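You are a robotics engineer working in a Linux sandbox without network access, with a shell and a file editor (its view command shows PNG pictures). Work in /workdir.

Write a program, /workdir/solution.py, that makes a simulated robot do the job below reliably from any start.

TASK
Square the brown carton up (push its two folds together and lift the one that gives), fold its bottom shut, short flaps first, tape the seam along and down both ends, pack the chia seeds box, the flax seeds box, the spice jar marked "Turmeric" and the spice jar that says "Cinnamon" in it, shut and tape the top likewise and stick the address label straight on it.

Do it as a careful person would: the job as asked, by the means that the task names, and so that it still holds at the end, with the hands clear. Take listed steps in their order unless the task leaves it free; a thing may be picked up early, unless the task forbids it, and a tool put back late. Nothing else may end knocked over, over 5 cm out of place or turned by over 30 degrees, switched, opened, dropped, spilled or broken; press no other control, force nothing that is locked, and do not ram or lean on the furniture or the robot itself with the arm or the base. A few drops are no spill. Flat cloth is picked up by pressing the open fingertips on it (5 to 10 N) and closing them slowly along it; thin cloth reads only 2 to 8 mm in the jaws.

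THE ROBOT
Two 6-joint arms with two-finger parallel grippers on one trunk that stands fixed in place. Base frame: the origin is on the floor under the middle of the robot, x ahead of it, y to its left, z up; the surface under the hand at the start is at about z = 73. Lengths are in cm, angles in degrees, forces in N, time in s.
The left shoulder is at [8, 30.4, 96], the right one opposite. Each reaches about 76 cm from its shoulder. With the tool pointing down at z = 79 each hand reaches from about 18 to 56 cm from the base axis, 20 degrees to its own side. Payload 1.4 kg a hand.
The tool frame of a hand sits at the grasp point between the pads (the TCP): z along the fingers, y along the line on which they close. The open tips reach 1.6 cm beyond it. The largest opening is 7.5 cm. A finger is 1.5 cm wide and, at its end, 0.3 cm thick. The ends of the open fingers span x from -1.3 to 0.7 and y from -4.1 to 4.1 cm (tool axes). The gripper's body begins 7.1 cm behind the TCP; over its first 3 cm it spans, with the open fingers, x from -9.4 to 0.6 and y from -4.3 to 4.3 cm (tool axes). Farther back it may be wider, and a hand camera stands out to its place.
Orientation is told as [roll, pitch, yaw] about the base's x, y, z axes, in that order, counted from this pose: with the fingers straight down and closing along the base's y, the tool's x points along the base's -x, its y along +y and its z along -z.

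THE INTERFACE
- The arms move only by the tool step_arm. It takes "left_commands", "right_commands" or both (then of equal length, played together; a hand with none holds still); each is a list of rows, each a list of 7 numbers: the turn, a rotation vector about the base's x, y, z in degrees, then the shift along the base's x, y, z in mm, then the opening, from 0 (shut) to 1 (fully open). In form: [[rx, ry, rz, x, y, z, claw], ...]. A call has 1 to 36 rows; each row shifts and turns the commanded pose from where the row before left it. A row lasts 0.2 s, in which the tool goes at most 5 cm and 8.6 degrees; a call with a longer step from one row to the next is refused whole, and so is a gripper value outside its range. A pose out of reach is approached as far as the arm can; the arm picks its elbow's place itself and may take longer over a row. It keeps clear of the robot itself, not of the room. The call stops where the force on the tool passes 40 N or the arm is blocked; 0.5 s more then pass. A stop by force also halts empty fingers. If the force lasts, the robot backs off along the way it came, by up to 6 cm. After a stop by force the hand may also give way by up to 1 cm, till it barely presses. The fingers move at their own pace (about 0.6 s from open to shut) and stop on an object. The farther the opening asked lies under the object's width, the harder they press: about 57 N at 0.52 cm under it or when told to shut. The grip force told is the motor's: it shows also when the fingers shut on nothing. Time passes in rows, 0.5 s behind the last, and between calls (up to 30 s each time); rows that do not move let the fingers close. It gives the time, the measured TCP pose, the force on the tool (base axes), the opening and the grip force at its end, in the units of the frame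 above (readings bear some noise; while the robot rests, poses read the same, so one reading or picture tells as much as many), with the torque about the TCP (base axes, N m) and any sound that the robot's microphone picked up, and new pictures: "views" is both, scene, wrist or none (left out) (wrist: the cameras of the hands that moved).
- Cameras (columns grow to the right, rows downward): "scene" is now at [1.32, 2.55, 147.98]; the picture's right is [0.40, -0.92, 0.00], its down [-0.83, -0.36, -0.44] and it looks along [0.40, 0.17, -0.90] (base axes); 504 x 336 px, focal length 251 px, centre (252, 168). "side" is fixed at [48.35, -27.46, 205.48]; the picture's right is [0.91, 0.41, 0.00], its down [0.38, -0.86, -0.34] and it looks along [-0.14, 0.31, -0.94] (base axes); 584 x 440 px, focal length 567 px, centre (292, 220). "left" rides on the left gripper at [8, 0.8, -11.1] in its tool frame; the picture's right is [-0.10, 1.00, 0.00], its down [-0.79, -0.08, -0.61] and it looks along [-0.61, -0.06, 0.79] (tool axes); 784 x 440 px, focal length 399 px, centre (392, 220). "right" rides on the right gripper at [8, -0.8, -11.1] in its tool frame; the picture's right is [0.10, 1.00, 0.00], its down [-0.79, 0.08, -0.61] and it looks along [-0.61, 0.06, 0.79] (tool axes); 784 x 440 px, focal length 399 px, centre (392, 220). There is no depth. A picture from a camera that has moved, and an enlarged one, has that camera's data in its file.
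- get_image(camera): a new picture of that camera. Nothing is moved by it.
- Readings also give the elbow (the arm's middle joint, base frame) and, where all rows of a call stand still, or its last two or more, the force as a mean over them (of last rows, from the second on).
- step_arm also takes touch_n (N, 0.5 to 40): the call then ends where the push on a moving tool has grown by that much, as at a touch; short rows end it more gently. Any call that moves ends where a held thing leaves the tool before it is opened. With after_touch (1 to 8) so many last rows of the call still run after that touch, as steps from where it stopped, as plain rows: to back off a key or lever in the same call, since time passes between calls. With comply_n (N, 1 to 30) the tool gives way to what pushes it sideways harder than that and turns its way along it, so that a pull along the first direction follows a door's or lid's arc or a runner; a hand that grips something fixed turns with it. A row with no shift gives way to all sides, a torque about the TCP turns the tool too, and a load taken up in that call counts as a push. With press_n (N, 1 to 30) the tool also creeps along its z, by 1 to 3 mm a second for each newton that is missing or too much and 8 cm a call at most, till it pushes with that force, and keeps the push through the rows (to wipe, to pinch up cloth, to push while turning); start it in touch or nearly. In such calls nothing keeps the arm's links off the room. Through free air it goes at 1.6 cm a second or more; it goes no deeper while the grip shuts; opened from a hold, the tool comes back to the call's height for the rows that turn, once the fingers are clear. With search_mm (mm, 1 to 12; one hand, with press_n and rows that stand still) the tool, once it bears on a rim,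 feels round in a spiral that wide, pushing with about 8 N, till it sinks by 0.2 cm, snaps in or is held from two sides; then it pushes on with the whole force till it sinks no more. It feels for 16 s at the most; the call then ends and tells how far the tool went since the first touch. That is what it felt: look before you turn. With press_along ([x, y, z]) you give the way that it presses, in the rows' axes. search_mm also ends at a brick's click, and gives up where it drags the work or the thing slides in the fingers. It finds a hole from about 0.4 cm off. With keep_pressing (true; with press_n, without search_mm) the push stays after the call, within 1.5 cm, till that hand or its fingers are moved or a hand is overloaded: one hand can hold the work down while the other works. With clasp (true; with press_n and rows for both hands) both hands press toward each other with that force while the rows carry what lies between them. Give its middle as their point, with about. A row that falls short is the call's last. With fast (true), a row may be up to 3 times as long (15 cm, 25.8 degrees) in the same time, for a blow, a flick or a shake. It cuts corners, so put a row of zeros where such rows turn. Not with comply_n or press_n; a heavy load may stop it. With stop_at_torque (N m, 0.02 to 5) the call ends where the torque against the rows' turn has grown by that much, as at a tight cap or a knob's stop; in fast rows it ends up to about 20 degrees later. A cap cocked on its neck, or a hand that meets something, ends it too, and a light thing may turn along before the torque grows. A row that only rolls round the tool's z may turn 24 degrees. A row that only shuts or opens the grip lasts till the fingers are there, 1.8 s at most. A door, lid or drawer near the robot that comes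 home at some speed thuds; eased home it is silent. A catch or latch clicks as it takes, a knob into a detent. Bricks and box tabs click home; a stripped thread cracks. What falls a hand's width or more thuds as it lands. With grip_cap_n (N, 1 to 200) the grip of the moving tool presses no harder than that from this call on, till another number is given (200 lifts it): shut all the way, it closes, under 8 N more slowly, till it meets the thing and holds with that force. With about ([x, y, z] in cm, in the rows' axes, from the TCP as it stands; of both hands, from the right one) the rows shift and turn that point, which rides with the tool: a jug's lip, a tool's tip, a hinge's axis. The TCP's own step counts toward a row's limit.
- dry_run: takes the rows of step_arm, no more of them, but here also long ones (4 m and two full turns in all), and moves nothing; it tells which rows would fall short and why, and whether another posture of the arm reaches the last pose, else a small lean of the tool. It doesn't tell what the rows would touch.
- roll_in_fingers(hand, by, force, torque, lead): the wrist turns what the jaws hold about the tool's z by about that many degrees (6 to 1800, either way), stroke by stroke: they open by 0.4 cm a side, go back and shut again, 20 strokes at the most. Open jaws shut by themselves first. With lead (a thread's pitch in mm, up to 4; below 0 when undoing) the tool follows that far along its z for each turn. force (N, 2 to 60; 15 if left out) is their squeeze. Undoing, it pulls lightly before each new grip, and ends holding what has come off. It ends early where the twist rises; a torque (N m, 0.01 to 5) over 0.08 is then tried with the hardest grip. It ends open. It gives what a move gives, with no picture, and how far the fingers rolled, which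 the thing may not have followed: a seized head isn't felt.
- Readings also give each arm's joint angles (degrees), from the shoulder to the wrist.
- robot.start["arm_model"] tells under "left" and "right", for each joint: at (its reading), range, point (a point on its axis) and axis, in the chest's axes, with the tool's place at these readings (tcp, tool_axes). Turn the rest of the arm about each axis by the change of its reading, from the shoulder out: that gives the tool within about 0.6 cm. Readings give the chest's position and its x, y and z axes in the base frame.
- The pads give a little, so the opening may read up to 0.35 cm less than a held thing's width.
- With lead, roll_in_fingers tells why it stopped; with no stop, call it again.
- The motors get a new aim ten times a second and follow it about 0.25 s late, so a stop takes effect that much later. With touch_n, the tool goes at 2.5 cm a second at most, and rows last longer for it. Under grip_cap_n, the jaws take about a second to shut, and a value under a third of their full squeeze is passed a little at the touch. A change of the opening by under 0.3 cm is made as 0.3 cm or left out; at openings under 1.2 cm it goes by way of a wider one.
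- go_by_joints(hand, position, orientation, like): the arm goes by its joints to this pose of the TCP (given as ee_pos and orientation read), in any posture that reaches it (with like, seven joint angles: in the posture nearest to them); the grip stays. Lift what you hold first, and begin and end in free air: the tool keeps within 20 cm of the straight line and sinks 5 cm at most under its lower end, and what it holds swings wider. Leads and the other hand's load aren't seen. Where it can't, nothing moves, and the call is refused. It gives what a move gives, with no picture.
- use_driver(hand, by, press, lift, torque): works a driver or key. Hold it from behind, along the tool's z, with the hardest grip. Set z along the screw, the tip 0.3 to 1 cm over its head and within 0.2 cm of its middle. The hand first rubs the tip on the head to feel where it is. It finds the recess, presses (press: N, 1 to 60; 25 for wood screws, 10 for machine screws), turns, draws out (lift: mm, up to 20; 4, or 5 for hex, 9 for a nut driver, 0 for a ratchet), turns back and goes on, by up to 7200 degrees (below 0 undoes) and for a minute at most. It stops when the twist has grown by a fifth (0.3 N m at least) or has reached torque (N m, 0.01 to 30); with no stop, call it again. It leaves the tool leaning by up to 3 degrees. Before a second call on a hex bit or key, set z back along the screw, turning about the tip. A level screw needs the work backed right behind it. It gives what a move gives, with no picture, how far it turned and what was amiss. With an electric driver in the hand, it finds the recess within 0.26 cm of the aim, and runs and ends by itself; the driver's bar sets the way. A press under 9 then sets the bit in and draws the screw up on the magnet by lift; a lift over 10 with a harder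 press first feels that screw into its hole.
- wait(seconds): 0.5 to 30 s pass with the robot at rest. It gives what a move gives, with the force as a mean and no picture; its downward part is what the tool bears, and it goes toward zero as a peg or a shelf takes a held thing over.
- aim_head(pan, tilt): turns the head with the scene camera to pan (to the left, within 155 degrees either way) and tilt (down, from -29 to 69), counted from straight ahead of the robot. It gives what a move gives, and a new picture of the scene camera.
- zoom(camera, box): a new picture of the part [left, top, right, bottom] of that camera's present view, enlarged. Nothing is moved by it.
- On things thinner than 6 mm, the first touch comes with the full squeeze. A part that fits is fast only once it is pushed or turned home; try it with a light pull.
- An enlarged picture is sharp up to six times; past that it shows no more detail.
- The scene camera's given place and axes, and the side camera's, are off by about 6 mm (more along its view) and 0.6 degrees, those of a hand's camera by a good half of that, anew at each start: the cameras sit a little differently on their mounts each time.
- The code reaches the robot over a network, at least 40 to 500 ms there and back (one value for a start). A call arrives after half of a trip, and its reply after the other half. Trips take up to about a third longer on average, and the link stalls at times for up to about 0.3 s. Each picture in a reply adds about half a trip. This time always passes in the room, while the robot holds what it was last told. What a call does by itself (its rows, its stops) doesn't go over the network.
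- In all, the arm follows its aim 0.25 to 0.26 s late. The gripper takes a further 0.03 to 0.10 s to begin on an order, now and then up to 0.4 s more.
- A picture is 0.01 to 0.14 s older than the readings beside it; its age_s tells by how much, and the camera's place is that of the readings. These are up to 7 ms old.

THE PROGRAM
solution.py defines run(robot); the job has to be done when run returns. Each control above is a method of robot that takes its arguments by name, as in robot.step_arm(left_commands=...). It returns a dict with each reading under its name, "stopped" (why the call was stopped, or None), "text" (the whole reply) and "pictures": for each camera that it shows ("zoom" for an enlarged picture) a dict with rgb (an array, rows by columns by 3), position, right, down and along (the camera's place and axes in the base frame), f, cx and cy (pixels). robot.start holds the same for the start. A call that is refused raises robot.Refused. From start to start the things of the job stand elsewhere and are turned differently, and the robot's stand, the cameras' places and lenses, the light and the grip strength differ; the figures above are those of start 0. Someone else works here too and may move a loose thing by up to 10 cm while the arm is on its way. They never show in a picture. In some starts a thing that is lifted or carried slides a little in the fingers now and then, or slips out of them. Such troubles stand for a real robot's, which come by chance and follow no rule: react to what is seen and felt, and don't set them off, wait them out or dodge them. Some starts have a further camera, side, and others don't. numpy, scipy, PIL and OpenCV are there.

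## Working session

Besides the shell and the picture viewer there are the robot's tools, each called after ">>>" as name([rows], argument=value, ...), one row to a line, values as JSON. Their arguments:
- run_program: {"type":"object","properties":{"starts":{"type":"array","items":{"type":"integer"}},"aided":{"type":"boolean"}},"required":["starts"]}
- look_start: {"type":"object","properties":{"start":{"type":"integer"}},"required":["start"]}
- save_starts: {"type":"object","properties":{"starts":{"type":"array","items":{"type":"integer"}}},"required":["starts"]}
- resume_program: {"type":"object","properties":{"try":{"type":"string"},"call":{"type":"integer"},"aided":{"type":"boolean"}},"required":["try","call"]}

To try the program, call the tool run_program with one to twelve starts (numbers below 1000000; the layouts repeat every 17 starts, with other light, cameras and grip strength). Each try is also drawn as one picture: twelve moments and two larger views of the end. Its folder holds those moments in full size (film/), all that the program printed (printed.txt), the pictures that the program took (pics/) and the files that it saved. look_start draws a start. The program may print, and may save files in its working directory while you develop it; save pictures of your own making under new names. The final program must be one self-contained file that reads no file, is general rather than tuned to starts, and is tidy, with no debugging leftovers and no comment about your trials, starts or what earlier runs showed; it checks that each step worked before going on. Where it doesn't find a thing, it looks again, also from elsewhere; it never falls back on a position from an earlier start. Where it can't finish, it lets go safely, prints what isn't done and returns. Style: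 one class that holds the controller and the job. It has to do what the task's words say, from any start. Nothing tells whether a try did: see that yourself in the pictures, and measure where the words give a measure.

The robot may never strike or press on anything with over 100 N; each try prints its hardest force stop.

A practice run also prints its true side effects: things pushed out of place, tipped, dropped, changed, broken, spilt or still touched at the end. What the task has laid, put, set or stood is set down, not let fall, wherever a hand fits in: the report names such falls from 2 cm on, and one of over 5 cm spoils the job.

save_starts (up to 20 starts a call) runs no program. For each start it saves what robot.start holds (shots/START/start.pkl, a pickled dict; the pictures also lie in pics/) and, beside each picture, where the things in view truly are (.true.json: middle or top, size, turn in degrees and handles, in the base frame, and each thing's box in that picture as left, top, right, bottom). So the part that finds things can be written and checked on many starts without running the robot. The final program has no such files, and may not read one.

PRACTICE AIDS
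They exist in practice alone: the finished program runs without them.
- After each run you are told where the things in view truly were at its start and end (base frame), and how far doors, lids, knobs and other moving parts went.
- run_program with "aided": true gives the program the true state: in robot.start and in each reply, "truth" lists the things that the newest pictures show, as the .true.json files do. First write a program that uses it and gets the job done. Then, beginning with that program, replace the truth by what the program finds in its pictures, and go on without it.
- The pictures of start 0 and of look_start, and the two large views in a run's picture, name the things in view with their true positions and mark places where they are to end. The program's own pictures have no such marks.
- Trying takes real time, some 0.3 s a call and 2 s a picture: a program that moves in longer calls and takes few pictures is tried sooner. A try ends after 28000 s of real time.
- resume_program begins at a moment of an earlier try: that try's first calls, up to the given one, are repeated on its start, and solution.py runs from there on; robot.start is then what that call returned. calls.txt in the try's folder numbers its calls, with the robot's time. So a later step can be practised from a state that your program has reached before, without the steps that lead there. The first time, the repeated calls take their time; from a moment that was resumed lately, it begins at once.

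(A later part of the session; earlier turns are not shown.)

>>> resume_program(try="052_start5", call=65, aided=true)

```text
start 5: the program ran to its end; ended at 408 s after 62 calls; force stops 0; side effects: none; picture: runs/054_start5/film.png
truly, at the start (base frame, cm): brown carton middle [34.4, -13.4, 73.2], turned -92.0 degrees; chia seeds box middle [36.9, 15.4, 77.2], turned -87.0 degrees; brown carton inside top [30.2, -13.3, 79.8], turned -92.0 degrees; flax seeds box middle [36.7, 4.7, 77.2], turned -96.0 degrees; spice jar middle [28.4, 15.4, 77.0], turned -81.0 degrees; spice jar middle [28.2, 4.9, 77.0], turned -99.0 degrees; address label middle [46.9, 10.1, 81.0], turned -91.0 degrees; lid middle [28.4, 15.4, 79.9], turned -81.0 degrees; lid middle [28.2, 4.9, 79.9], turned -99.0 degrees; brown carton left wall middle [34.5, -10.9, 73.8], turned to 2.0 degrees (shut 90.0, open 0.0); brown carton left bottom flap middle [26.7, -10.7, 73.8], turned to 0.0 degrees (shut 90.0, open 0.0); brown carton front bottom flap middle [26.3, -13.2, 73.2], turned to 0.0 degrees (shut 90.0, open 0.0); brown carton left top flap middle [42.2, -11.1, 73.8], turned to 0.0 degrees (shut 90.0, open 0.0); parcel parts tray middle [40.8, 10.2, 73.4], turned -91.0 degrees; brown carton front top flap middle [42.5, -13.6, 73.2], turned to 0.0 degrees (shut 90.0, open 0.0); brown carton back wall middle [34.1, -26.4, 74.0], turned to 178.0 degrees (shut 90.0, open 0.0)
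truly, at the end (base frame, cm): brown carton middle [32.7, -15.9, 84.4], turned -90.0 degrees; chia seeds box middle [36.9, 15.4, 77.2], turned -87.0 degrees; brown carton inside top [39.4, -15.8, 88.6], turned -90.0 degrees; flax seeds box middle [36.7, 4.7, 77.2], turned -96.0 degrees; spice jar middle [28.4, 15.4, 77.0], turned -81.0 degrees; spice jar middle [28.2, 4.9, 77.0], turned -99.0 degrees; address label middle [46.9, 10.1, 81.0], turned -91.0 degrees; brown carton back bottom flap middle [46.0, -16.4, 92.5], turned to 0.5 degrees (shut 90.0, open 0.0); brown carton right bottom flap middle [39.4, -25.3, 92.1], turned to -0.0 degrees (shut 90.0, open 0.0); brown carton left bottom flap middle [39.4, -7.0, 92.1], turned to 0.5 degrees (shut 90.0, open 0.0); brown carton front bottom flap middle [32.7, -15.9, 92.5], turned to 0.0 degrees (shut 90.0, open 0.0); brown carton back wall middle [46.1, -16.4, 84.4], turned to 92.6 degrees (shut 90.0, open 0.0); brown carton right wall middle [39.4, -25.3, 84.4], turned to 87.4 degrees (shut 90.0, open 0.0); brown carton left wall middle [39.4, -6.9, 84.4], turned to 87.4 degrees (shut 90.0, open 0.0); brown carton back top flap middle [46.1, -16.4, 76.3], turned to 0.2 degrees (shut 90.0, open 0.0); brown carton right top flap middle [39.4, -25.3, 76.7], turned to -0.0 degrees (shut 90.0, open 0.0)
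truly, parts that move: brown carton left wall turns from 90 (shut) to 0 (open) degrees: 2 at the start, 2 to 130.8 on the way, 87.4 at the end; brown carton left bottom flap turns from 90 (shut) to 0 (open) degrees: 0 at the start, 0 to 0.5 on the way, 0.5 at the end; brown carton front bottom flap turns from 90 (shut) to 0 (open) degrees: 0 at the start, 0 to 0.1 on the way, 0 at the end; brown carton left top flap turns from 90 (shut) to 0 (open) degrees: 0 at the start, 0 to 0.1 on the way, 0.1 at the end; brown carton front top flap turns from 90 (shut) to 0 (open) degrees: 0 at the start, 0 to 0 on the way, 0 at the end; brown carton back wall turns from 90 (shut) to 0 (open) degrees: 178 at the start, 45 to 178 on the way, 92.6 at the end; brown carton back bottom flap turns from 90 (shut) to 0 (open) degrees: 0 at the start, -11.4 to 0.5 on the way, 0.5 at the end; brown carton right wall turns from 90 (shut) to 0 (open) degrees: 2 at the start, 2 to 135 on the way, 87.4 at the end
   probe -1.20 -1.05 1.14
   probe -0.45 -0.62 1.14
   probe -0.31 -0.62 1.15
   probe -0.17 -0.59 1.15
   probe -0.03 -0.43 1.13
   probe 0.11 -0.25 0.88
   pinned -0.01 0.23
  sq q=0.36 at [ 48.9  -11.99  79.85] yaw -91.1 skew 19 up [ 0.  0. -0. -0.] [90]  C=[49.1, -12.1, 73.2] yaw -91.0 tilt 0
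  sq q=0.36 at [ 49.5  -13.53  79.85] yaw -88.3 skew 84 up [ 0. -0. -0. -0.] [103]  C=[49.7, -13.7, 73.2] yaw -88.0 tilt 0
  sq q=0.37 at [ 49.89 -14.16  79.85] yaw -86.5 skew 90 up [ 0.  0. -0. -0.] [116]  C=[50.1, -14.4, 73.2] yaw -87.0 tilt 0
[116] square t=378 real=200 cpu=8
  stood q=0.29 at [ 39.51 -15.87  84.3 ] yaw -90.2 skew 88 up [-1. -1.  0. -0.] [127]  C=[32.7, -15.9, 84.4] yaw -90.0 tilt 90 rightW=87
[127] stood t=406 real=235 cpu=10
```

```bash
cd /workdir && python3 - <<'E'
p='src/g_open.py'; s=open(p).read()
s=s.replace("self.move('left', shift(1.8 * Z) @ frame, shift(.3 * Z) @ frame, step=.5)","self.move('left', shift(1.8 * Z) @ frame, frame, step=.5)")
s=s.replace("self.move('left', shift(.1 * Z) @ frame, pushing(shift(.2 * Z) @ frame, -12 * Z), step=.3, hold=2)","self.move('left', pushing(shift(.2 * Z) @ frame, -12 * Z), hold=2)")
s=s.replace("seconds=8","seconds=12")
open(p,'w').write(s)
E
cat exp/e16.py exp/e21.py exp/e22.py exp/e23.py | cut -c1-240
```

```text
def run(robot):
    b=Bot(robot); b.tr=[]
    c=np.array([37.6,-14,89.2]); ya=math.radians(-87); e=np.array([math.cos(ya),math.sin(ya),0]); n=np.cross(Z,e)
    tip=lambda h: tipof(b,h)
    R={h:b.cmd[h][1] for h in ('left','right')}
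    at=lambda h,T,F=(0,0,0):(T-1.6*R[h][:,2],R[h],np.array(F,float))
    sg={'left':-1,'right':1}; H=list(sg); S=lambda a:math.sin(math.radians(a)); C=lambda a:math.cos(math.radians(a))
    def arc(out,half,a,r=5.3,dz=0): return c+dz*Z+out*half+r*(-S(a)*out+C(a)*Z)+.7*(C(a)*out+S(a)*Z)
    sh=lambda h,a: arc(sg[h]*e,9,a,dz=-.35)
    for h in H: R[h]=near(b,h,[sh(h,a) for a in (-20,0,90,135)]+[c+sg[h]*5*e+9*Z],frame(-sg[h]*S(35)*e-C(35)*Z+.15*n,x=sg[h]*e))
    b.path({h:[at(h,sh(h,-25))] for h in H},hold=1)
    nf=lambda out,a,F: -F*min(1,a/20)*(C(a)*out+S(a)*Z)
    for seg in ((0,10,20,30,45,60,75,90,105),(120,),(135,)):
        b.path({h:[at(h,sh(h,a),nf(sg[h]*e,a,4.5)) for a in seg] for h in H},step=1,hold=1); walls(b,seg[-1])
    b.call('wait',seconds=7); b.snap(c)
    b.path({h:[at(h,sh(h,a)) for a in (120,105,90,75)]+[at(h,c+sg[h]*5*e+9*Z)] for h in H},step=1.5,hold=1); walls(b,'short free')
    lo=lambda h,a: arc(sg[h]*n,6.5,a,r=5.0)+sg[h]*1.0*e
    for h in H: R[h]=near(b,h,[lo(h,a) for a in (-25,0,90)]+[lo(h,-25)+5*Z],frame(-sg[h]*S(50)*e-C(50)*Z+.15*n,x=sg[h]*e))
    b.path({h:[at(h,lo(h,-25)+5*Z),at(h,lo(h,-25))] for h in H},hold=1)
    for seg in ((0,10,20),(30,45),(60,75),(90,),(100,)):
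        b.path({h:[at(h,lo(h,a),nf(sg[h]*n,a,6)) for a in seg] for h in H},step=1,hold=1); walls(b,seg[-1])
    b.call('wait',seconds=7); b.snap(c)
    b.path({h:[at(h,lo(h,a)) for a in (75,60,45,30)]+[at(h,lo(h,30)+4*Z+sg[h]*6*e)] for h in H},step=1.5,hold=1); walls(b,'long free'); b.snap(c); b.save()
def run(robot):
    b=Bot(robot); b.tr=[]
    c=np.array([37.6,-13.7,89.2]); ya=math.radians(-86); e=np.array([math.cos(ya),math.sin(ya),0]); n=np.cross(Z,e)
    b.path({h:[tipw(b.cmd[h][1],tipof(b,h)+SG[h]*9*e+3*Z)] for h in H})
    for h,side,L,cam in (('right',1,59,1),('left',-1,66,-1)):
        s=SG[h]; z=-s*S(L)*e-C(L)*Z; R0=frame(z,x=cam*(-s*C(L)*e+S(L)*Z))
        hinge=c+side*6.5*n+s*6.8*e; p0=hinge+side*.17*n+3.6*Z
        b.grip[h]=.55; b.swing(h,p0+5.5*Z,R0); b.go(h,p0,step=1.5,hold=1)
        b.go(h,g=0,hold=5,grip_cap_n=25); walls(b,'pinched'); b.snap(c)
        def at(a,M,D):
            Q=rot(side*e,a); p=hinge+Q@(p0-hinge); F=-D*Z
            return p,Q@R0,np.r_[F,(side*e*M+np.cross(hinge-p,F))/100]
        b.path({h:[at(0,0,6)]+[at(a,35,6) for a in (15,30,45)]},hold=1); walls(b,45)
        b.path({h:[at(a,35,6) for a in (60,75)]},hold=1); walls(b,75); b.snap(c); b.call('wait',seconds=5); walls(b,75)
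        b.path({h:[at(60,15,3),at(45,0,0)]},hold=1); b.go(h,g=.3,hold=2); p,R=b.cmd[h]; b.go(h,p-8*R[:,2]); walls(b,'free'); b.save()
    b.snap(c); b.save()
def run(robot):
    b=Bot(robot); b.tr=[]
    c=np.array([37.7,-14.3,89.55]); ya=math.radians(-88); e=np.array([math.cos(ya),math.sin(ya),0]); n=np.cross(Z,e)
    G=rot(Z,1); gc=np.array([48.7,-49.9,76.4]); t=20
    Rl=rot(Y,-t)@DOWN@np.diag([-1,-1,1]); tcp=np.array([-5.8,-2.0,-.2]); piv=np.array([2,.5,0])
    for a in range(0,60,2):
        if b.joints('right',gc+G@tcp,rot(Z,a)@G@Rl)[1]>4: break
    G2=rot(Z,a)@G; Rg=G2@Rl; pg=gc+G@tcp; gc2=gc+G@piv-G2@piv
    b.grip['right']=1; b.swing('right',np.array([45,-42,100.]),frame([.7,.2,-.6],x=Y),grip_cap_n=200); b.swing('right',pg+12*Z,Rg); b.go('right',pg+4*Z,hold=1)
    b.go('right',pg,step=1,hold=1)
    b.go('right',g=.65,hold=2); b.go('right',gc2+G2@tcp,g=.5,step=.7,hold=1)
    b.go('right',g=0,hold=5,views='wrist'); b.show('shut',['right']); b.snap(gc); T=(b.truth('red tape gun') or [dict(yaw=a+1,centre=gc2)])[0]; print(T)
    G2=rot(Z,T['yaw']); gc2=np.array(T['centre'])
    p,Rr=b.pose('right'); b.mem['gR']=Rr.T@G2; b.mem['gp']=Rr.T@(gc2-p); print(b.mem)
    b.carry('right',4.5,Rr.T@(gc2+G2@[1,0,0]-p))
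    b.by('right',10*Z,step=1.5,hold=1); b.by('right',14*Z-5*X,step=2)
    b.swing('right',*gunpose(b,e,c+20*e+3*Z,20)[:2],hold=2); b.show('nose down',['right']); b.snap(c+15*e+8*Z); print(b.truth('red tape gun'))
    p,R=b.pose('right'); print('model centre',p+R@b.mem['gp'],R@b.mem['gR'])
    R=near(b,'left',[c-5*e,c-5*e+8*Z],frame(S(45)*e-C(45)*Z,x=-e))
    b.grip['left']=1; b.go('left',b.cmd['left'][0]+8*Z); b.swing('left',*tipw(R,c-5*e+8*Z)[:2]); b.path({'left':[tipw(R,c-5*e+4*Z)]},hold=1)
    for a,g in ((45,.9),(60,.65),(75,.5),(90,.45)):
        b.path({'left':[tipw(R,c-5*e+(4.6*C(a)+.3)*Z,-16*S(a)*Z)]},grip={'left':g},hold=1)
    walls(b,'held'); b.snap(c); b.save()
    def look(tag): print(f'[{b.n}]',tag,rol(b),b.force('right'),noise(b)); b.snap(rol(b)+2*Z-3*e,half=60); b.carton(); b.save()
    W=lambda z,F=0,g=20,d=0:gunpose(b,e,c+(10.4+d)*e+z*Z,g,-F*e)
    b.path({'right':[W(-4.5,d=3)]},hold=1); look('before')
    b.path({'right':[W(-4.5),W(-4.5,5)]},hold=3,step=1); look('wall')
    b.path({'right':[W(-.5,5)]},hold=2,step=.6); look('wall top')
    b.path({'right':[gunpose(b,e,c+9.3*e+1.05*(C(a)*e+S(a)*Z),20,-5*C(a)*e-9*S(a)*Z) for a in (30,60,90)]+[gunpose(b,e,c+6*e+1.05*Z,15,-9*Z)]},hold=2,step=.6); look('top')
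    b.path({'right':[gunpose(b,e,c+1*e+1.05*Z,15,-9*Z)]},hold=2,step=.6); look('top 2')
    b.call('get_image',camera='side'); b.save()
def run(robot):
    b=Bot(robot); b.tr=[]
    c=np.array([37.7,-14.3,89.4]); ya=math.radians(-88); e=np.array([math.cos(ya),math.sin(ya),0]); n=np.cross(Z,e)
    def look(tag,snap=True):
        d=rol(b)-c; print(f'[{b.n}]',tag,np.array([d@e,d@n,d[2]]),b.force('right'),noise(b),end='')
        if snap: b.snap(rol(b)+2*Z,half=60)
        b.carton(); b.save()
    T=lambda u,z,g,Fe=0,Fz=0:gunpose(b,e,c+u*e+z*Z,g,Fe*e+Fz*Z)
    b.path({'right':[T(10.1,1.,20,-2,1),T(9.6,1.8,20,0,1),T(8,1.6,20,-1),T(8,1.05,20,-1,-6)]},hold=2,step=.6); look('top')
    b.path({'right':[T(4,1.05,15,-1,-6)]},hold=2,step=.6); look('top 4')
    b.path({'right':[T(1,1.05,15,-1,-6)]},hold=2,step=.6); look('top 1')
    b.go('left',F=0*Z); b.by('left',4*Z-3*e,hold=2); look('left off'); b.by('left',6*Z-18*e-8*n)
    b.path({'right':[T(-7.5,1.05,0,-1,-6)]},hold=2,step=.6); look('top -7.5')
    b.path({'right':[T(-8,1.05,-60,0,-6)]},hold=2,step=.6,turn=4); look('turned')
    b.call('get_image',camera='side'); b.save()
```

```bash
cd /workdir && grep -n -A8 "def gunpose" lib.py; grep -n -A3 "def rol" lib.py; cat exp/e24.py exp/e25.py exp/e26.py 2>/dev/null | cut -c1-220; cat tools/mock3.py; cat src/b_vision.py | sed -n 60,200p
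```

```text
190:def gunpose(b,e,P,g=0,F=(0,0,0)):
191-    gR=np.array(b.mem['gR']); gp=np.array(b.mem['gp'])
192-    Gw=rot(np.cross(-Z,-e),g)@np.c_[-Z,e,np.cross(-Z,e)]
193-    R=Gw@gR.T; p=P-Gw@ROLLER-R@gp; F=np.array(F,float); return p,R,np.r_[F,np.cross(P-p,F)/100]
194-def rol(b):
195-    p,R=b.pose('right'); return p+R@(np.array(b.mem['gp'])+np.array(b.mem['gR'])@ROLLER)
196-def noise(b): return [l for l in b.last['text'].split('\n') if not l.startswith(('left_','right_','clock','chest','head','left joints','right joints','stopped'))]
194:def rol(b):
195-    p,R=b.pose('right'); return p+R@(np.array(b.mem['gp'])+np.array(b.mem['gR'])@ROLLER)
196-def noise(b): return [l for l in b.last['text'].split('\n') if not l.startswith(('left_','right_','clock','chest','head','left joints','right joints','stopped'))]
def run(robot):
    b=Bot(robot); b.tr=[]
    c=np.array([37.7,-14.3,89.4]); ya=math.radians(-88); e=np.array([math.cos(ya),math.sin(ya),0]); n=np.cross(Z,e)
    def look(tag):
        d=rol(b)-c; print(f'[{b.n}]',tag,np.array([d@e,d@n,d[2]]),b.force('right'),noise(b),end='')
        b.snap(c-11*e,half=45); b.carton(); b.save()
    T=lambda u,z,g,Fe=0,Fz=0:gunpose(b,e,c+u*e+z*Z,g,Fe*e+Fz*Z)
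    b.swing('left',np.array([25,40,100.]),DOWN)
    b.path({'right':[T(-7.5,1.3,0,-1,-1)]},hold=1)
    b.path({'right':[T(-11,1.3,0,-1)]},hold=2,step=.6); look('-11')
    b.path({'right':[T(-13.5,1.3,0,-1)]},hold=2,step=.6); look('-13.5')
    b.path({'right':[T(-13.5,-1,0,-1)]},hold=2,step=.6); look('down')
    b.path({'right':[T(-13.5,-1,25,-1)]},hold=2,step=.6); look('25')
    b.path({'right':[T(-14,2,55,-1)]},hold=2,step=.6); look('55')
    b.path({'right':[T(-14,10,20)]},hold=2,step=1); look('up')
    b.save()
def run(robot):
    b=Bot(robot); b.tr=[]
    c=np.array([37.7,-14.3,89.4]); ya=math.radians(-88); e=np.array([math.cos(ya),math.sin(ya),0]); n=np.cross(Z,e)
    def look(tag,snap=False):
        d=rol(b)-c; print(f'[{b.n}]',tag,np.array([d@e,d@n,d[2]]),b.force('right'),noise(b),end='')
        b.snap(c-7*e,half=50) if snap else b.call('get_image',camera='left'); print([(t['centre'],t['yaw']) for t in b.truth('brown carton')]); b.save()
    T=lambda u,z,g,Fe=0,Fz=0:gunpose(b,e,c+u*e+z*Z,g,Fe*e+Fz*Z)
    b.swing('left',np.array([25,55,100.]),rot(Z,30)@DOWN)
    b.path({'right':[T(-7.5,1.3,0,-1,-1),T(-9,2.2,0)]},hold=1)
    b.path({'right':[T(-10.5,2.2,-40)]},hold=2,step=.6); look('turned')
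    b.path({'right':[T(-11.,0,-45),T(-10.5,-.7,-48)]},hold=2,step=.6); look('down')
    b.path({'right':[T(-9.,-.7,-52)]},hold=2,step=.3); look('touch')
    b.path({'right':[T(-8,-2,-58),T(-6.5,-4.7,-60)]},hold=2,step=.4); look('rolled')
    b.path({'right':[T(-6.5,-4.7,-35)]},hold=2,step=.4); look('cut')
    b.path({'right':[T(-12,-2,-35),T(-12,5,0),T(20,8,20)]},hold=2,step=2); look('away',True)
    b.save()
def run(robot):
    b=Bot(robot); b.tr=[]; out=[]
    b.call('aim_head',pan=-5,tilt=58); hp=np.array([1.3,0,148.])
    b.swing('left',np.array([20,58,97.]),rot(Z,60)@DOWN)
    def best(ax):
        o=[]
        for x in range(25,50,4):
          for y in range(-25,10,4):
            for zz in (98,104,110):
              P=np.array([x,y,zz*1.]); v=unit(P-hp); z0=unit(np.cross(Z,v))
              for a in range(-60,61,10):
                for sg in (1,-1):
                  z=rot(v,a)@z0; R=frame(z,**{ax:sg*v}); p=P+9*z
                  if z[2]<0: o.append((ik('right',p,R)[1],p,R))
        m=max(o,key=lambda t:t[0]); print(m[0],m[1],m[2][:,2]); return m[1:]
    A,B=best('x'),best('y')
    for g,(P,R) in ((1,A),(0,A),(0,B)):
        b.grip['right']=g; b.swing('right',P,R,hold=4); p,R=b.pose('right')
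        b.snap(p-9*R[:,2]-2*R[:,0],half=100); out.append([p.tolist(),R.tolist()])
    json.dump(out,open('poses.json','w'))
"""runs a dev function against a robot that only follows its commands; vision is replaced by the stored overview"""
import sys; sys.path.insert(0,'/workdir')
from S import *
class M:
    def __init__(s,start):
        s.st=pickle.load(open(f'/workdir/shots/{start}/start.pkl','rb')); s.t=0
        s.P={h:(np.array(s.st[h+'_ee_pos']),Rotation.from_euler('xyz',s.st[h+'_orientation'],degrees=True).as_matrix()@DOWN) for h in SIDE}; s.w={'left':7.49,'right':7.49}; s.start=s.rep()
    def rep(s):
        p=s.st['pictures']; r={'stopped':None,'text':'','truth':[],'clock':s.t,'pictures':dict(p,zoom=p['scene'])}
        for h,(p,R) in s.P.items(): r.update({h+'_ee_pos':p,h+'_orientation':Rotation.from_matrix(R@DOWN).as_euler('xyz',degrees=True),h+'_contact_force':[0,0,0],h+'_ft_torque':[0,0,0],h+'_gripper_width':s.w[h]})
        return r
    def step_arm(s,**k):
        for h in s.P:
            rows=k.get(h+'_commands',[]); assert len(rows)<=36
            for r in rows:
                assert np.linalg.norm(r[:3])<8.6 and np.linalg.norm(r[3:6])<50
                p,R=s.P[h]; s.P[h]=(p+np.array(r[3:6])/10,Rotation.from_rotvec(r[:3],degrees=True).as_matrix()@R); s.w[h]=7.49*r[6]
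        s.t+=.8+.2*max(len(k.get(h+'_commands',[])) for h in SIDE); return s.rep()
    def __getattr__(s,n): return lambda **k:s.rep()
class Mock(Dev):
    def __init__(s,start):
        super().__init__(M(start)); s.s=start
        f=f'/tmp/mock{start}.pkl'
        if not os.path.exists(f):
            o=latest(start,'overview'); s.head=o; s.park(); s.take_tone_of_wood(o); s.find_furniture(o); super().find_flat_carton(o); super().find_gun(o)
            for n in THINGS: super().find_thing(n,o)
            del s.solids['unknown']; d={k:v for k,v in s.__dict__.items() if k in('solids','things','carton','wood','table_edge')}; d['head']=dict(o,rgb=o['rgb'][:9,:9],fields={}); pickle.dump(d,open(f,'wb'))
        else: s.park()
        s.__dict__.update(pickle.load(open(f,'rb')))
    def survey(s): pass
    def mark(s,tag): pass
    def mine(s,*a): pass
    def tell(s,*a,**k): pass
    def note(s,*a):
        if s.verbose: super().note(*a)
    def overview(s): return {}
    def take_flap(s,hand,way,gap): s.travel(hand,way[0],gap); s.move(hand,way[1]); s.grip(hand,.3)
    def snap(s,*a): pass
    def look(s,*a,**k): return {}
    def find_flat_carton(s,p): pass
    def find_gun(s,p): pass
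    def find_thing(s,*a): pass
    def measure_carton(s,*a,**k): s.park(); return 1
    def feel_for_strip(s,e,o): s.move('left',e); return e
if os.path.exists('/workdir/dev/mockmore.py'): exec(open('/workdir/dev/mockmore.py').read())
if __name__=='__main__':
    src=open(sys.argv[1]).read().replace('Dev(robot)','robot').replace('b.verbose = True','b.verbose = VERB'); VERB=len(sys.argv)==3; exec(src)
    for st in map(int,sys.argv[2:]):
        b=Mock(st); t=time.time()
        try: run(b); print(st,'mock ok t=%.0f cpu=%.0f'%(b.robot.t,time.time()-t))
        except Trouble as e: print(st,'TROUBLE',e,[f.name for f in traceback.extract_tb(sys.exc_info()[2])[2:]])
    share = np.concatenate([(np.arange(count) + .5) / count for count in counts])[:, None]
    points, direction = edges[which, 0] * (1 - share) + edges[which, 1] * share, unit(edges[which, 1] - edges[which, 0])
    depth = (points - picture['position']) @ picture['along']
    pixels = project(picture, points)
    tangent = (project(picture, points + .1 * direction) - pixels) * 10 * depth[:, None] / picture['f']
    seen = ((depth > 3) & (pixels > 2).all(1) & (pixels < np.array(picture['rgb'].shape[1::-1]) - 3).all(1)
            & ~hidden(picture['position'], points, solids + picture.get('solids', []), picture.get('balls')))
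    weights = np.linalg.norm(tangent[seen], axis=1).clip(0, 1)
    tangent = unit(tangent[seen])
    normal = np.stack([tangent[:, 1]**2 - tangent[:, 0]**2, -2 * tangent[:, 0] * tangent[:, 1]], -1)
    field, step = edge_field(picture, blur * picture['f'] / max(3, np.median(depth)))

    def points_at(other_values):
        lines = model(other_values)[0][which[seen]]
        return lines[:, 0] * (1 - share[seen]) + lines[:, 1] * share[seen]

    def score(moved_pixels):
        if not seen.any():
            return np.zeros(len(moved_pixels))
        return (sample(field, (moved_pixels + .5) / step - .5) * normal).sum(-1).clip(-.1, 1) @ weights

    return points_at, score, weights.sum()


def edge_scorer(picture, model, values, spread, blur):
    """A function that tells for many small changes of a model's values how well its edges fit, and its highest score."""
    points_at, score, weight = edge_points(picture, model, values, blur)
    pixels = project(picture, points_at(values))
    slopes = np.stack([project(picture, points_at(values + .02 * change)) - pixels for change in np.diag(spread)]) / .02
    return lambda changes: score(pixels + np.tensordot(changes, slopes, 1)), weight


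def scan(picture, model, values, offsets):
    """How well a model's edges fit when it is shifted by each of many offsets."""
    points_at, score, weight = edge_points(picture, model, values, .35)
    return score(project(picture, points_at(values).astype(np.float32) + offsets[:, None])) / (weight + 10)


def fit_model(pictures, model, guess, spread, blurs=(.7, .35, .18, .08), pull=.01):
    """Moves a model's values, each within about its spread, until its edges lie on those of the pictures.

    The model turns values into edges and the boxes that hide them. Returns the values and a score up to 1.
    """
    random = np.random.default_rng(0)
    guess, spread = np.array(guess, float), np.array(spread, float)
    values, reach, quality = guess, .8, 0
    for blur in blurs:
        scorers = [edge_scorer(picture, model, values, spread, blur) for picture in pictures]
        total = sum(weight for _, weight in scorers) + 10
        best, scatter = np.zeros(len(guess)), np.full(len(guess), reach)
        for count in (900, 300, 300, 200, 200, 200):
            trials = random.normal(size=(count, len(guess))) * scatter
            alone = np.eye(len(guess))[random.integers(len(guess), size=count // 3)]
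            trials[:count // 3] = alone * random.normal(size=alone.shape) * reach
            trials[0] = 0
            trials += best
            scores = sum(score(trials) for score, _ in scorers) / total
            order = np.argsort(pull * ((trials + (values - guess) / spread)**2).sum(1) - scores)[:12]
            best, quality = trials[order[0]], scores[order[0]]
            scatter = np.minimum(trials[order].std(0) + .1 * scatter, .8 * scatter)
        values, reach = values + best * spread, reach * .45
    return values, quality


def fit_best(pictures, model, guesses, spread, keep=3, blurs=(.7, .35, .18, .08)):
    """Fits from many guesses roughly, and from the best of those finely."""
    rough = sorted((fit_model(pictures, model, guess, spread, blurs[:2]) for guess in guesses), key=lambda f: -f[1])
    return max((fit_model(pictures, model, values, np.array(spread) / 3, blurs[1:]) for values, _ in rough[:keep]),
               key=lambda fit: fit[1])


def table_grid(low, high, pitch, height):
    return np.stack(np.meshgrid(np.arange(low[0], high[0], pitch), np.arange(low[1], high[1], pitch), height,
                                indexing='ij'), -1)[:, :, 0]


def top_view(picture, points):
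    """The tones that a picture shows at a grid of points; NaN where it does not show them."""
    depth = (points - picture['position']) @ picture['along']
    pixels = np.where(depth[..., None] > 1, project(picture, points), -9).clip(-9, 9999)
    size = (points[1, 0, 0] - points[0, 0, 0]) * picture['f'] / np.median(abs(depth))
    image = tones(sample(cv2.GaussianBlur(picture['rgb'], (0, 0), max(.3, .4 * size)), pixels))
    free = np.ones(picture['rgb'].shape[:2], np.float32)
    for centre, radius in zip(*picture.get('balls', ((), ()))):
        distance = (centre - picture['position']) @ picture['along']
        if distance > radius + 1:
            cv2.circle(free, project(picture, centre).astype(int).tolist(), int(radius * picture['f'] / distance), 0, -1)
    image[sample(free, pixels) < .99] = np.nan
    return image


def grain(image):
    """The fine pattern of a top view with its contrast evened out; 0 where nothing is known."""
    known = np.isfinite(image[..., 0]).astype(np.float32)
    light = np.nan_to_num(image[..., 0] + image[..., 1])
    fine, coarse = (cv2.GaussianBlur(light, (0, 0), s) / (cv2.GaussianBlur(known, (0, 0), s) + 1e-6) for s in (.9, 4.5))
    return np.tanh((fine - coarse) / .05) * cv2.erode(known, np.ones((3, 3)))


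def match_patches(pattern, reference, half, reach):
    """For patches of a pattern: their row and column, their shift in the reference, and how firmly it is fixed."""
    matches = []
    margin = half + reach
    for i, j in zip(*grid(*(range(margin, size - margin, half) for size in pattern.shape))):
        patch = pattern[i - half:i + half + 1, j - half:j + half + 1]
        window = reference[i - margin:i + margin + 1, j - margin:j + margin + 1]
        if (patch != 0).mean() < .6 or (window != 0).mean() < .6:
            continue
        fit = cv2.matchTemplate(window, patch, cv2.TM_CCOEFF_NORMED)
        u, v = np.unravel_index(fit.argmax(), fit.shape)
        if fit[u, v] > .35 and 0 < min(u, v) and max(u, v) < 2 * reach:
            peak = fit[u - 1:u + 2, v - 1:v + 2].astype(float)
            mixed = (peak[0, 2] + peak[2, 0] - peak[0, 0] - peak[2, 2]) / 4
            bend = np.array([[-np.diff(peak[:, 1], 2)[0], mixed], [mixed, -np.diff(peak[1], 2)[0]]])
            strengths, axes = np.linalg.eigh(bend)
            if strengths[0] > .002:
                rise = np.array([peak[2, 1] - peak[0, 1], peak[1, 2] - peak[1, 0]]) / 2
                offset = np.array([u, v]) - reach + np.linalg.solve(bend, rise).clip(-1, 1)
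                matches.append((i, j, offset, np.sqrt(np.minimum(strengths / .1, 1))[:, None] * axes.T))
    return matches


def best_places(evidence, points, size, count, against=2.5, yaws=range(0, 180, 5)):
    """Where (x, y, yaw) a rectangle covers more of the evidence than a band around it does."""
    pitch = points[1, 0, 0] - points[0, 0, 0]
    reach = int((np.hypot(*size) / 2 + against) / pitch) + 1
    u, v = np.mgrid[-reach:reach + 1, -reach:reach + 1] * pitch
    scores = []
    for yaw in yaws:
        beyond = np.maximum(abs(u * cos(yaw) + v * sin(yaw)) - size[0] / 2, abs(v * cos(yaw) - u * sin(yaw)) - size[1] / 2)
        inside, band = beyond < 0, (beyond >= 0) & (beyond < against)
        kernel = inside / inside.sum() - band / band.sum()
        scores.append(cv2.filter2D(np.nan_to_num(evidence).astype(np.float32), -1, kernel.astype(np.float32)))
    scores, places = np.array(scores), []
    for _ in range(count):
        k, i, j = np.unravel_index(scores.argmax(), scores.shape)
        places.append(np.array([*points[i, j, :2], yaws[k]]))
        scores[:, np.linalg.norm(points - points[i, j], axis=-1) < .8 * min(size)] = -9
    return places
```

```bash
cd /workdir && grep -n "seconds=12\|def pin_strip\|@ frame, frame" src/g_open.py
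python3 - <<'E'
p='src/h_carry.py'; s=open(p).read()
a=s.index("    def flap_grips"); 
s=s[:a]+'''    def flap_grips(self, hand, wall, states, gap, aside=0., **options):
        """Rows of poses that take an upper flap between the fingers, go with it through states and leave it.

        The hand comes in so far aside of the flap's first place. Returns the rows, their rating and where they grip.
        """
        place, depth, lean, side = grid(np.arange(-7, 7.1, 1.75), [3.7, 4.7], np.arange(-75, 76, 7.5), [1, -1])
        along = np.outer(sin(lean), X) - np.outer(cos(lean), Z)
        middle = np.column_stack([place, np.full(len(place), -BOARD / 2), depth])
        grips = tool(along, np.cross(np.outer(side, Y), along), middle + TIP * along)
        flap = box(np.eye(4), (-LENGTH / 2, -BOARD, -HEIGHT), (LENGTH / 2, 0, FLAP))
        free = (box_distance(apply(grips, HAND_BALLS[:, :3]), flap) - HAND_BALLS[:, 3]).min(1) > .4
        backs = np.arange(3, 14, .5)
        drawn = apply(grips[:, None] @ shift(-backs[:, None] * Z), FINGER_BALLS[:, :2] @ np.array([X, Z]))
        back = backs[((box_distance(drawn, flap) - FINGER_BALLS[:, 2]).min(-1) < 1).sum(1).clip(0, len(backs) - 1)]
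        states = [states[0], states[0], *states, states[-1], states[-1]]
        flaps = np.array([flap_frame(state, wall, state['upper'][wall]) for state in states])
        flaps[:2] = flaps[:2] @ shift(aside * Y)
        ways = flaps @ grips[free, None]
        ways[:, [0, -1]] = ways[:, [0, -1]] @ shift(-back[free, None, None] * Z)
        panels = [panel for name, panel in moving_panels(states).items() if name != ('upper', wall)]
        openings = np.r_[gap, gap, np.full(len(states) - 4, BOARD), gap, gap]
        rating = self.rate(hand, ways, self.obstacles(['carton']) + panels, opening=openings, tips=4, **options)
        return ways, rating, place[free], depth[free], lean[free]

'''+s[s.index("    def take_flap"):]
s+='''
    def place_carton(self, x, y, yaw):
        """Leads the standing carton to a place by one of its long flaps."""
        for attempt in range(5):
            start = self.carton['frame']
            gap, twist = np.array([x, y, start[2, 3]]) - start[:3, 3], wrap(yaw - yaw_of(start), 180)
            if np.linalg.norm(gap) < 1.3 + .4 * attempt and abs(twist) < 5 + 1.5 * attempt:
                self.face_carton(yaw)
                return
            holds = []
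            for share in 1, .6, .35:
                frames = [shift(t * gap) @ turn(Z, t * twist, start[:3, 3]) @ start for t in np.linspace(0, share, 6)]
                states = [dict(self.carton, frame=frame) for frame in frames]
                for hand, wall in itertools.product(SIDE, (NEAR, FAR)):
                    ways, rating, along, depth, _ = self.flap_grips(hand, wall, states, 2.6)
                    holds.append((np.minimum(rating, .6).max() + share / 3, hand, states, ways, rating, abs(along) / 20 + depth / 5))
                if max(hold[0] for hold in holds) > .6:
                    break
            _, hand, states, ways, rating, cost = max(holds, key=lambda hold: hold[0])
            way = ways[self.best('move the carton', rating, cost)]
            self.take_flap(hand, way, 2.6)
            self.move(hand, *shift(.3 * Z) @ way[3:-2], step=1, hold=2)
            self.carton = states[-1]
            self.leave_flap(hand, way, 2.6)
            self.mine('placed', self.measure_carton(skew=3, flaps=8 * (self.carton['upper'] > 10)))
        raise Trouble('could not bring the carton to its place')

    def face_carton(self, yaw):
        """Names the standing carton's walls so that its yaw is near the given one."""
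        carton = self.carton
        if abs(wrap(yaw_of(carton['frame']) - yaw)) > 90:
            middle = np.mean([frame[:3, 3] for frame in wall_frames(carton)], 0)
            self.carton = dict(carton, frame=turn(Z, 180, middle) @ carton['frame'],
                               upper=np.roll(carton['upper'], 2), lower=np.roll(carton['lower'], 2))
'''
open(p,'w').write(s)
E
cat > src/i_fold.py <<'E'

    # ------------------------------------------------------------ folding the flaps

    def with_flaps(self, angles, *walls):
        """The carton's states with these upper flaps at each of the angles."""
        chosen = np.isin(range(4), walls)
        return [dict(self.carton, upper=np.where(chosen, angle, self.carton['upper'])) for angle in angles]

    def fold_short_flaps(self, limit):
        """Pushes both short flaps in at once, so that the pushes cancel, as far as the limit allows."""
        first = self.carton['upper'][[RIGHT, LEFT]].min()
        pushed = np.linspace(first, limit, 10)
        angles = np.r_[first - 25, first - 25, pushed, np.linspace(limit, .55 * limit, 4)[1:], .55 * limit]
        lifts = np.r_[5, np.zeros(len(angles) - 2), 7]
        panels = moving_panels(self.with_flaps(np.maximum(angles, first), RIGHT, LEFT))
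        lean, slant, roll = grid([20, 28, 35, 45], [-.1, .15, .35], [0, 30, -30, 60, -60, 90, -90, 180])
        ways, pushes, other = {}, {}, ()
        for hand, wall in ('left', LEFT), ('right', RIGHT):
            flaps = flap_frame(self.carton, wall, angles)
            inwards = wall_frames(self.carton)[wall][:3, 1]
            along = np.outer(sin(lean), inwards) - np.outer(cos(lean), Z) + np.outer(slant, self.carton['frame'][:3, 1])
            tips = apply(flaps, (0, -.7, 5.3)) + np.outer(lifts, Z)
            grips = tool(along, -inwards, np.zeros(3)) @ turn(Z, roll)
            ways[hand] = self.choose('fold the short flaps', hand, shift(tips) @ grips[:, None],
                                     self.obstacles(['carton']) + list(panels.values()),
                                     abs(lean - 35) / 40 + abs(slant - .15) + abs(sin(roll)) / 2, opening=0, tips=8, other=other)
            other = self.along(hand, ways[hand], 0)
            forces = 4.5 * np.minimum((pushed - first) / 20, 1)[:, None] * flaps[2:12, :3, 1]
            pushes[hand] = [pushing(frame, force) for frame, force in zip(ways[hand][2:], forces)]
        for hand, way in ways.items():
            self.travel(hand, way[0], 0, hold=0)
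        self.follow({hand: way[1:2] for hand, way in ways.items()}, step=1.5)
        self.follow(pushes, step=.8)
        self.call('wait', seconds=8)
        self.follow({hand: way[12:] for hand, way in ways.items()}, step=1.5)
        self.carton, = self.with_flaps([.63 * limit], RIGHT, LEFT)

    def fold_long_flap(self, wall, hands=tuple(SIDE)):
        """Takes a long flap by one of its ends and turns it down about its crease, which it presses on."""
        first = self.carton['upper'][wall]
        angles = np.r_[np.linspace(first, 75, 6), 60, 45]
        states = self.with_flaps(angles, wall)
        holds = []
        for hand in hands:
            ways, rating, along, depth, lean = self.flap_grips(hand, wall, states, 3.6 if first < 20 else 2.6)
            rating = np.where((abs(along) > 5) & (along * lean < 0), rating, -1)
            holds.append((rating.max(), hand, ways, rating, abs(abs(lean) - 60) / 40 + depth / 2 - abs(along) / 10))
        _, hand, ways, rating, cost = max(holds, key=lambda hold: hold[0])
        way = ways[self.best('fold a long flap', rating, cost)]
        self.take_flap(hand, way, 3.6 if first < 20 else 2.6)
        crease = flap_frame(self.carton, wall, 0)
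        at = apply(np.linalg.inv(way[2]), apply(crease, apply(np.linalg.inv(crease), way[2][:3, 3])[0] * X))
        turns = [pushing(frame, -down * Z, at, -torque * crease[:3, 0])
                 for frame, down, torque in zip(way[2:], [6] * 6 + [3, 0], [0] + [35] * 5 + [15, 0])]
        self.move(hand, *turns[:6])
        self.call('wait', seconds=6)
        self.move(hand, *turns[6:])
        self.carton, = self.with_flaps([42], wall)
        self.leave_flap(hand, way, 2.3)
E
cat > dev/t3.py <<'E'
def run(robot):
    b = Dev(robot); b.verbose = True
    b.fold_short_flaps(135); b.mine('short', b.measure_carton(flaps=(3, 12, 3, 12))); b.mark('short')
    b.fold_long_flap(FAR); b.mine('far', b.measure_carton(flaps=(3, 5, 10, 5)))
    b.fold_long_flap(NEAR); b.mine('near', b.measure_carton(flaps=(10, 3, 5, 3))); b.mark('long')
    b.place_carton(45, -13, -30); b.mark('placed')
E
cat > dev/mockmore.py <<'E'
def stand(s, x=39.5, y=-16, yaw=-90, upper=(0,0,0,0), lower=(0,0,0,0)):
    s.carton = dict(frame=standing(x, y, yaw, 84.3 if lower[0] < 45 else TABLE + HEIGHT/2 + BOARD), skew=90, upper=np.array(upper, float), lower=np.array(lower, float))
Mock.stand = stand
Mock.pin_strip = lambda s, e, o: (s.move('left', e), e)[1]
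E
sed 's/b.verbose = True/b.verbose = True; b.stand(max(39.5, b.table_edge + 9))/' dev/t3.py > /tmp/m3.py; python3 tools/mock3.py /tmp/m3.py 5
```

```text
103:    def pin_strip(self, edge, outwards):
108:            self.move('left', shift(1.8 * Z) @ frame, frame, step=.5)
145:        self.call('wait', seconds=12)
  fold the short flaps ok 7/96  why left #56 0.28: margin 31@15 q=[ 49.  36.  59.  52.  75. -40.] jump 16 room 0.3@11 (solid 0.3 ball 33/63 at [ 35. -11.  95.] box [ 33. -16.  92.] [8.8 0.2 3.2]) z=[ 0.15 -0.57 -0.81] x=[ 0.1   0.82 -0.56]
  fold the short flaps ok 3/96  why right #43 0.29: margin 29@0 q=[ -7.   3. 100.  59.  61. -38.] jump 16 room 0.3@11 (solid 0.3 ball 19/63 at [ 39. -24.  90.] box [ 40. -23.  87.] [6.3 0.2 3.2]) z=[ 0.33  0.44 -0.83] x=[-0.72 -0.45 -0.53]
  fold a long flap ok 1/472  why right #49 0.00: margin 3@0 q=[-16.  40.  71.  85.  47.  68.] jump 38 room 0.0@7 (solid 0.0 ball 15/63 at [ 40. -25.  90.] box [ 40. -22.  89.] [6.3 0.2 3.2]) z=[ 0.68  0.71 -0.18] x=[-0.68  0.71  0.18]
  why right #356 -2.48: margin -19@11 q=[-26.  52.  94. 107.  38.  60.] jump 19 room -1.1@7 (solid -1.1 ball 18/63 at [ 37. -25.  89.] box [ 40. -25.  84.] [6.5 0.2 4.4]) z=[-0.25  0.97 -0.07] x=[0.93 0.26 0.25]
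  why right #306 -2.52: margin -19@11 q=[-26.  52.  94. 107.  38.  60.] jump 26 room -1.4@10 (solid -1.4 ball 26/63 at [ 36. -25.  88.] box [ 40. -25.  84.] [6.5 0.2 4.4]) z=[-0.18  0.97 -0.18] x=[0.68 0.26 0.68]
5 TROUBLE found no way to fold a long flap ['fold_long_flap', 'best', 'best']
```

```bash
cd /workdir && python3 - <<'E'
p='src/i_fold.py'; s=open(p).read()
s=s.replace("        states = self.with_flaps(angles, wall)\n","        states = [dict(state, upper=np.maximum(state['upper'], (-90, 105, -90, 105))) for state in self.with_flaps(angles, wall)]\n")
open(p,'w').write(s)
E
cat > /tmp/scan.py <<'E'
import sys; sys.path.insert(0,'/workdir/tools'); from mock3 import *
b=Mock(int(sys.argv[1]))
def long(wall,hand,up):
    b.carton['upper']=np.array(up,float)
    states=b.with_flaps(np.r_[np.linspace(0,75,6),60,45],wall)
    ways,r,al,d,le=b.flap_grips(hand,wall,states,3.6)
    r=np.where((abs(al)>5)&(al*le<0),r,-9); k=r.argmax(); return '%5.2f(%+d,%+3d)'%(r[k],al[k],le[k])
for yaw in (-100,-90,-75,-60,-45,-30):
  for x in (37,41,45):
    for y in (-20,-14):
        b.stand(x,y,yaw)
        print(yaw,x,y,'first: R far',long(FAR,'right',(0,105,0,105)),'L far',long(FAR,'left',(0,105,0,105)),' second: R near',long(NEAR,'right',(0,105,42,105)),'L near',long(NEAR,'left',(0,105,42,105)))
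E
python3 /tmp/scan.py 5
```

```text
-100 37 -20 first: R far  0.04(-7,+45) L far -0.08(+7,-75)  second: R near -1.52(+7,-75) L near -0.32(-7,+75)
-100 37 -14 first: R far  0.04(-7,+45) L far  0.01(+7,-45)  second: R near -0.64(+7,-75) L near -0.32(-7,+75)
-100 41 -20 first: R far  0.04(-7,+45) L far -0.08(+7,-75)  second: R near -2.06(+5,-75) L near -0.32(-7,+75)
-100 41 -14 first: R far  0.04(-7,+45) L far  0.04(+7,-45)  second: R near -1.08(+5,-75) L near -0.48(-7,+75)
-100 45 -20 first: R far  0.04(-7,+45) L far -0.08(+7,-75)  second: R near -2.85(+5,-75) L near -0.32(-7,+75)
-100 45 -14 first: R far  0.04(-7,+45) L far -0.08(+7,-75)  second: R near -1.82(+5,-75) L near -0.50(-5,+75)
-90 37 -20 first: R far  0.01(-7,+37) L far -0.08(+7,-75)  second: R near -2.56(+7,-75) L near -0.32(-7,+75)
-90 37 -14 first: R far  0.04(-7,+45) L far -0.08(+7,-75)  second: R near -1.75(+5,-75) L near -0.32(-7,+75)
-90 41 -20 first: R far -0.27(-7,+22) L far -0.08(+7,-75)  second: R near -3.39(+7,-75) L near -0.32(-7,+75)
-90 41 -14 first: R far  0.04(-7,+45) L far -0.08(+7,-75)  second: R near -2.54(+5,-75) L near -0.32(-7,+75)
-90 45 -20 first: R far -1.11(-5, +7) L far -0.08(+7,-75)  second: R near -4.31(+5,-75) L near -0.32(-7,+75)
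-90 45 -14 first: R far -0.36(-7,+37) L far -0.08(+7,-75)  second: R near -3.47(+5,-75) L near -0.32(-7,+75)
-75 37 -20 first: R far -0.51(-7,+15) L far -0.08(+7,-75)  second: R near -4.42(+7,-75) L near -0.32(-7,+75)
-75 37 -14 first: R far -0.27(-7,+22) L far -0.08(+7,-75)  second: R near -3.54(+7,-75) L near -0.32(-7,+75)
-75 41 -20 first: R far -0.56(-5, +7) L far -0.08(+7,-75)  second: R near -5.68(+7,-75) L near -0.32(-7,+75)
-75 41 -14 first: R far -0.86(-5, +7) L far -0.08(+7,-75)  second: R near -4.61(+7,-75) L near -0.32(-7,+75)
-75 45 -20 first: R far -2.48(-7, +7) L far -0.08(+7,-75)  second: R near -7.69(-5,+67) L near -0.32(-7,+75)
-75 45 -14 first: R far -2.35(-5, +7) L far -0.08(+7,-75)  second: R near -6.30(+7,-75) L near -0.32(-7,+75)
-60 37 -20 first: R far -0.27(+7,-22) L far -0.08(+7,-75)  second: R near -3.24(-7,+75) L near -0.32(-7,+75)
-60 37 -14 first: R far -0.56(+5,-15) L far -0.08(+7,-75)  second: R near -4.94(-7,+75) L near -0.32(-7,+75)
-60 41 -20 first: R far -0.30(+7,-22) L far -0.08(+7,-75)  second: R near -3.61(-7,+75) L near -0.32(-7,+75)
-60 41 -14 first: R far -1.19(+5, -7) L far -0.08(+7,-75)  second: R near -5.40(-7,+75) L near -0.32(-7,+75)
-60 45 -20 first: R far -0.87(+5,-22) L far -0.08(+7,-75)  second: R near -4.09(-5,+75) L near -0.32(-7,+75)
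-60 45 -14 first: R far -2.35(+5, -7) L far -0.08(+7,-75)  second: R near -6.17(-7,+75) L near -0.32(-7,+75)
-45 37 -20 first: R far  0.04(+7,-45) L far -0.26(+7,-75)  second: R near -1.60(-7,+75) L near -0.51(-7,+67)
-45 37 -14 first: R far -0.13(+7,-30) L far -0.29(+7,-75)  second: R near -2.94(-7,+75) L near -0.51(-7,+67)
-45 41 -20 first: R far  0.04(+7,-45) L far -0.08(+7,-75)  second: R near -1.68(-5,+75) L near -0.32(-7,+75)
-45 41 -14 first: R far -0.13(+7,-30) L far -0.08(+7,-75)  second: R near -3.04(-5,+75) L near -0.32(-7,+75)
-45 45 -20 first: R far  0.04(+7,-45) L far -0.08(+7,-75)  second: R near -1.93(-5,+75) L near -0.32(-7,+75)
-45 45 -14 first: R far -0.26(+7,-37) L far -0.08(+7,-75)  second: R near -3.42(-5,+75) L near -0.32(-7,+75)
-30 37 -20 first: R far -0.50(+7,-52) L far -0.32(+7,-67)  second: R near -0.51(-5,+60) L near -0.68(-7,+60)
-30 37 -14 first: R far  0.01(+7,-37) L far -0.32(+7,-67)  second: R near -1.04(-5,+75) L near -0.68(-7,+60)
-30 41 -20 first: R far -0.27(+7,-60) L far -0.08(+7,-75)  second: R near -0.51(-5,+75) L near -0.51(-7,+67)
-30 41 -14 first: R far  0.04(+7,-45) L far -0.08(+7,-75)  second: R near -0.92(-5,+75) L near -0.51(-7,+67)
-30 45 -20 first: R far -0.07(+7,-52) L far -0.08(+7,-75)  second: R near -0.42(-7,+67) L near -0.32(-7,+75)
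-30 45 -14 first: R far  0.04(+7,-45) L far -0.08(+7,-75)  second: R near -0.55(-5,+75) L near -0.32(-7,+75)
```

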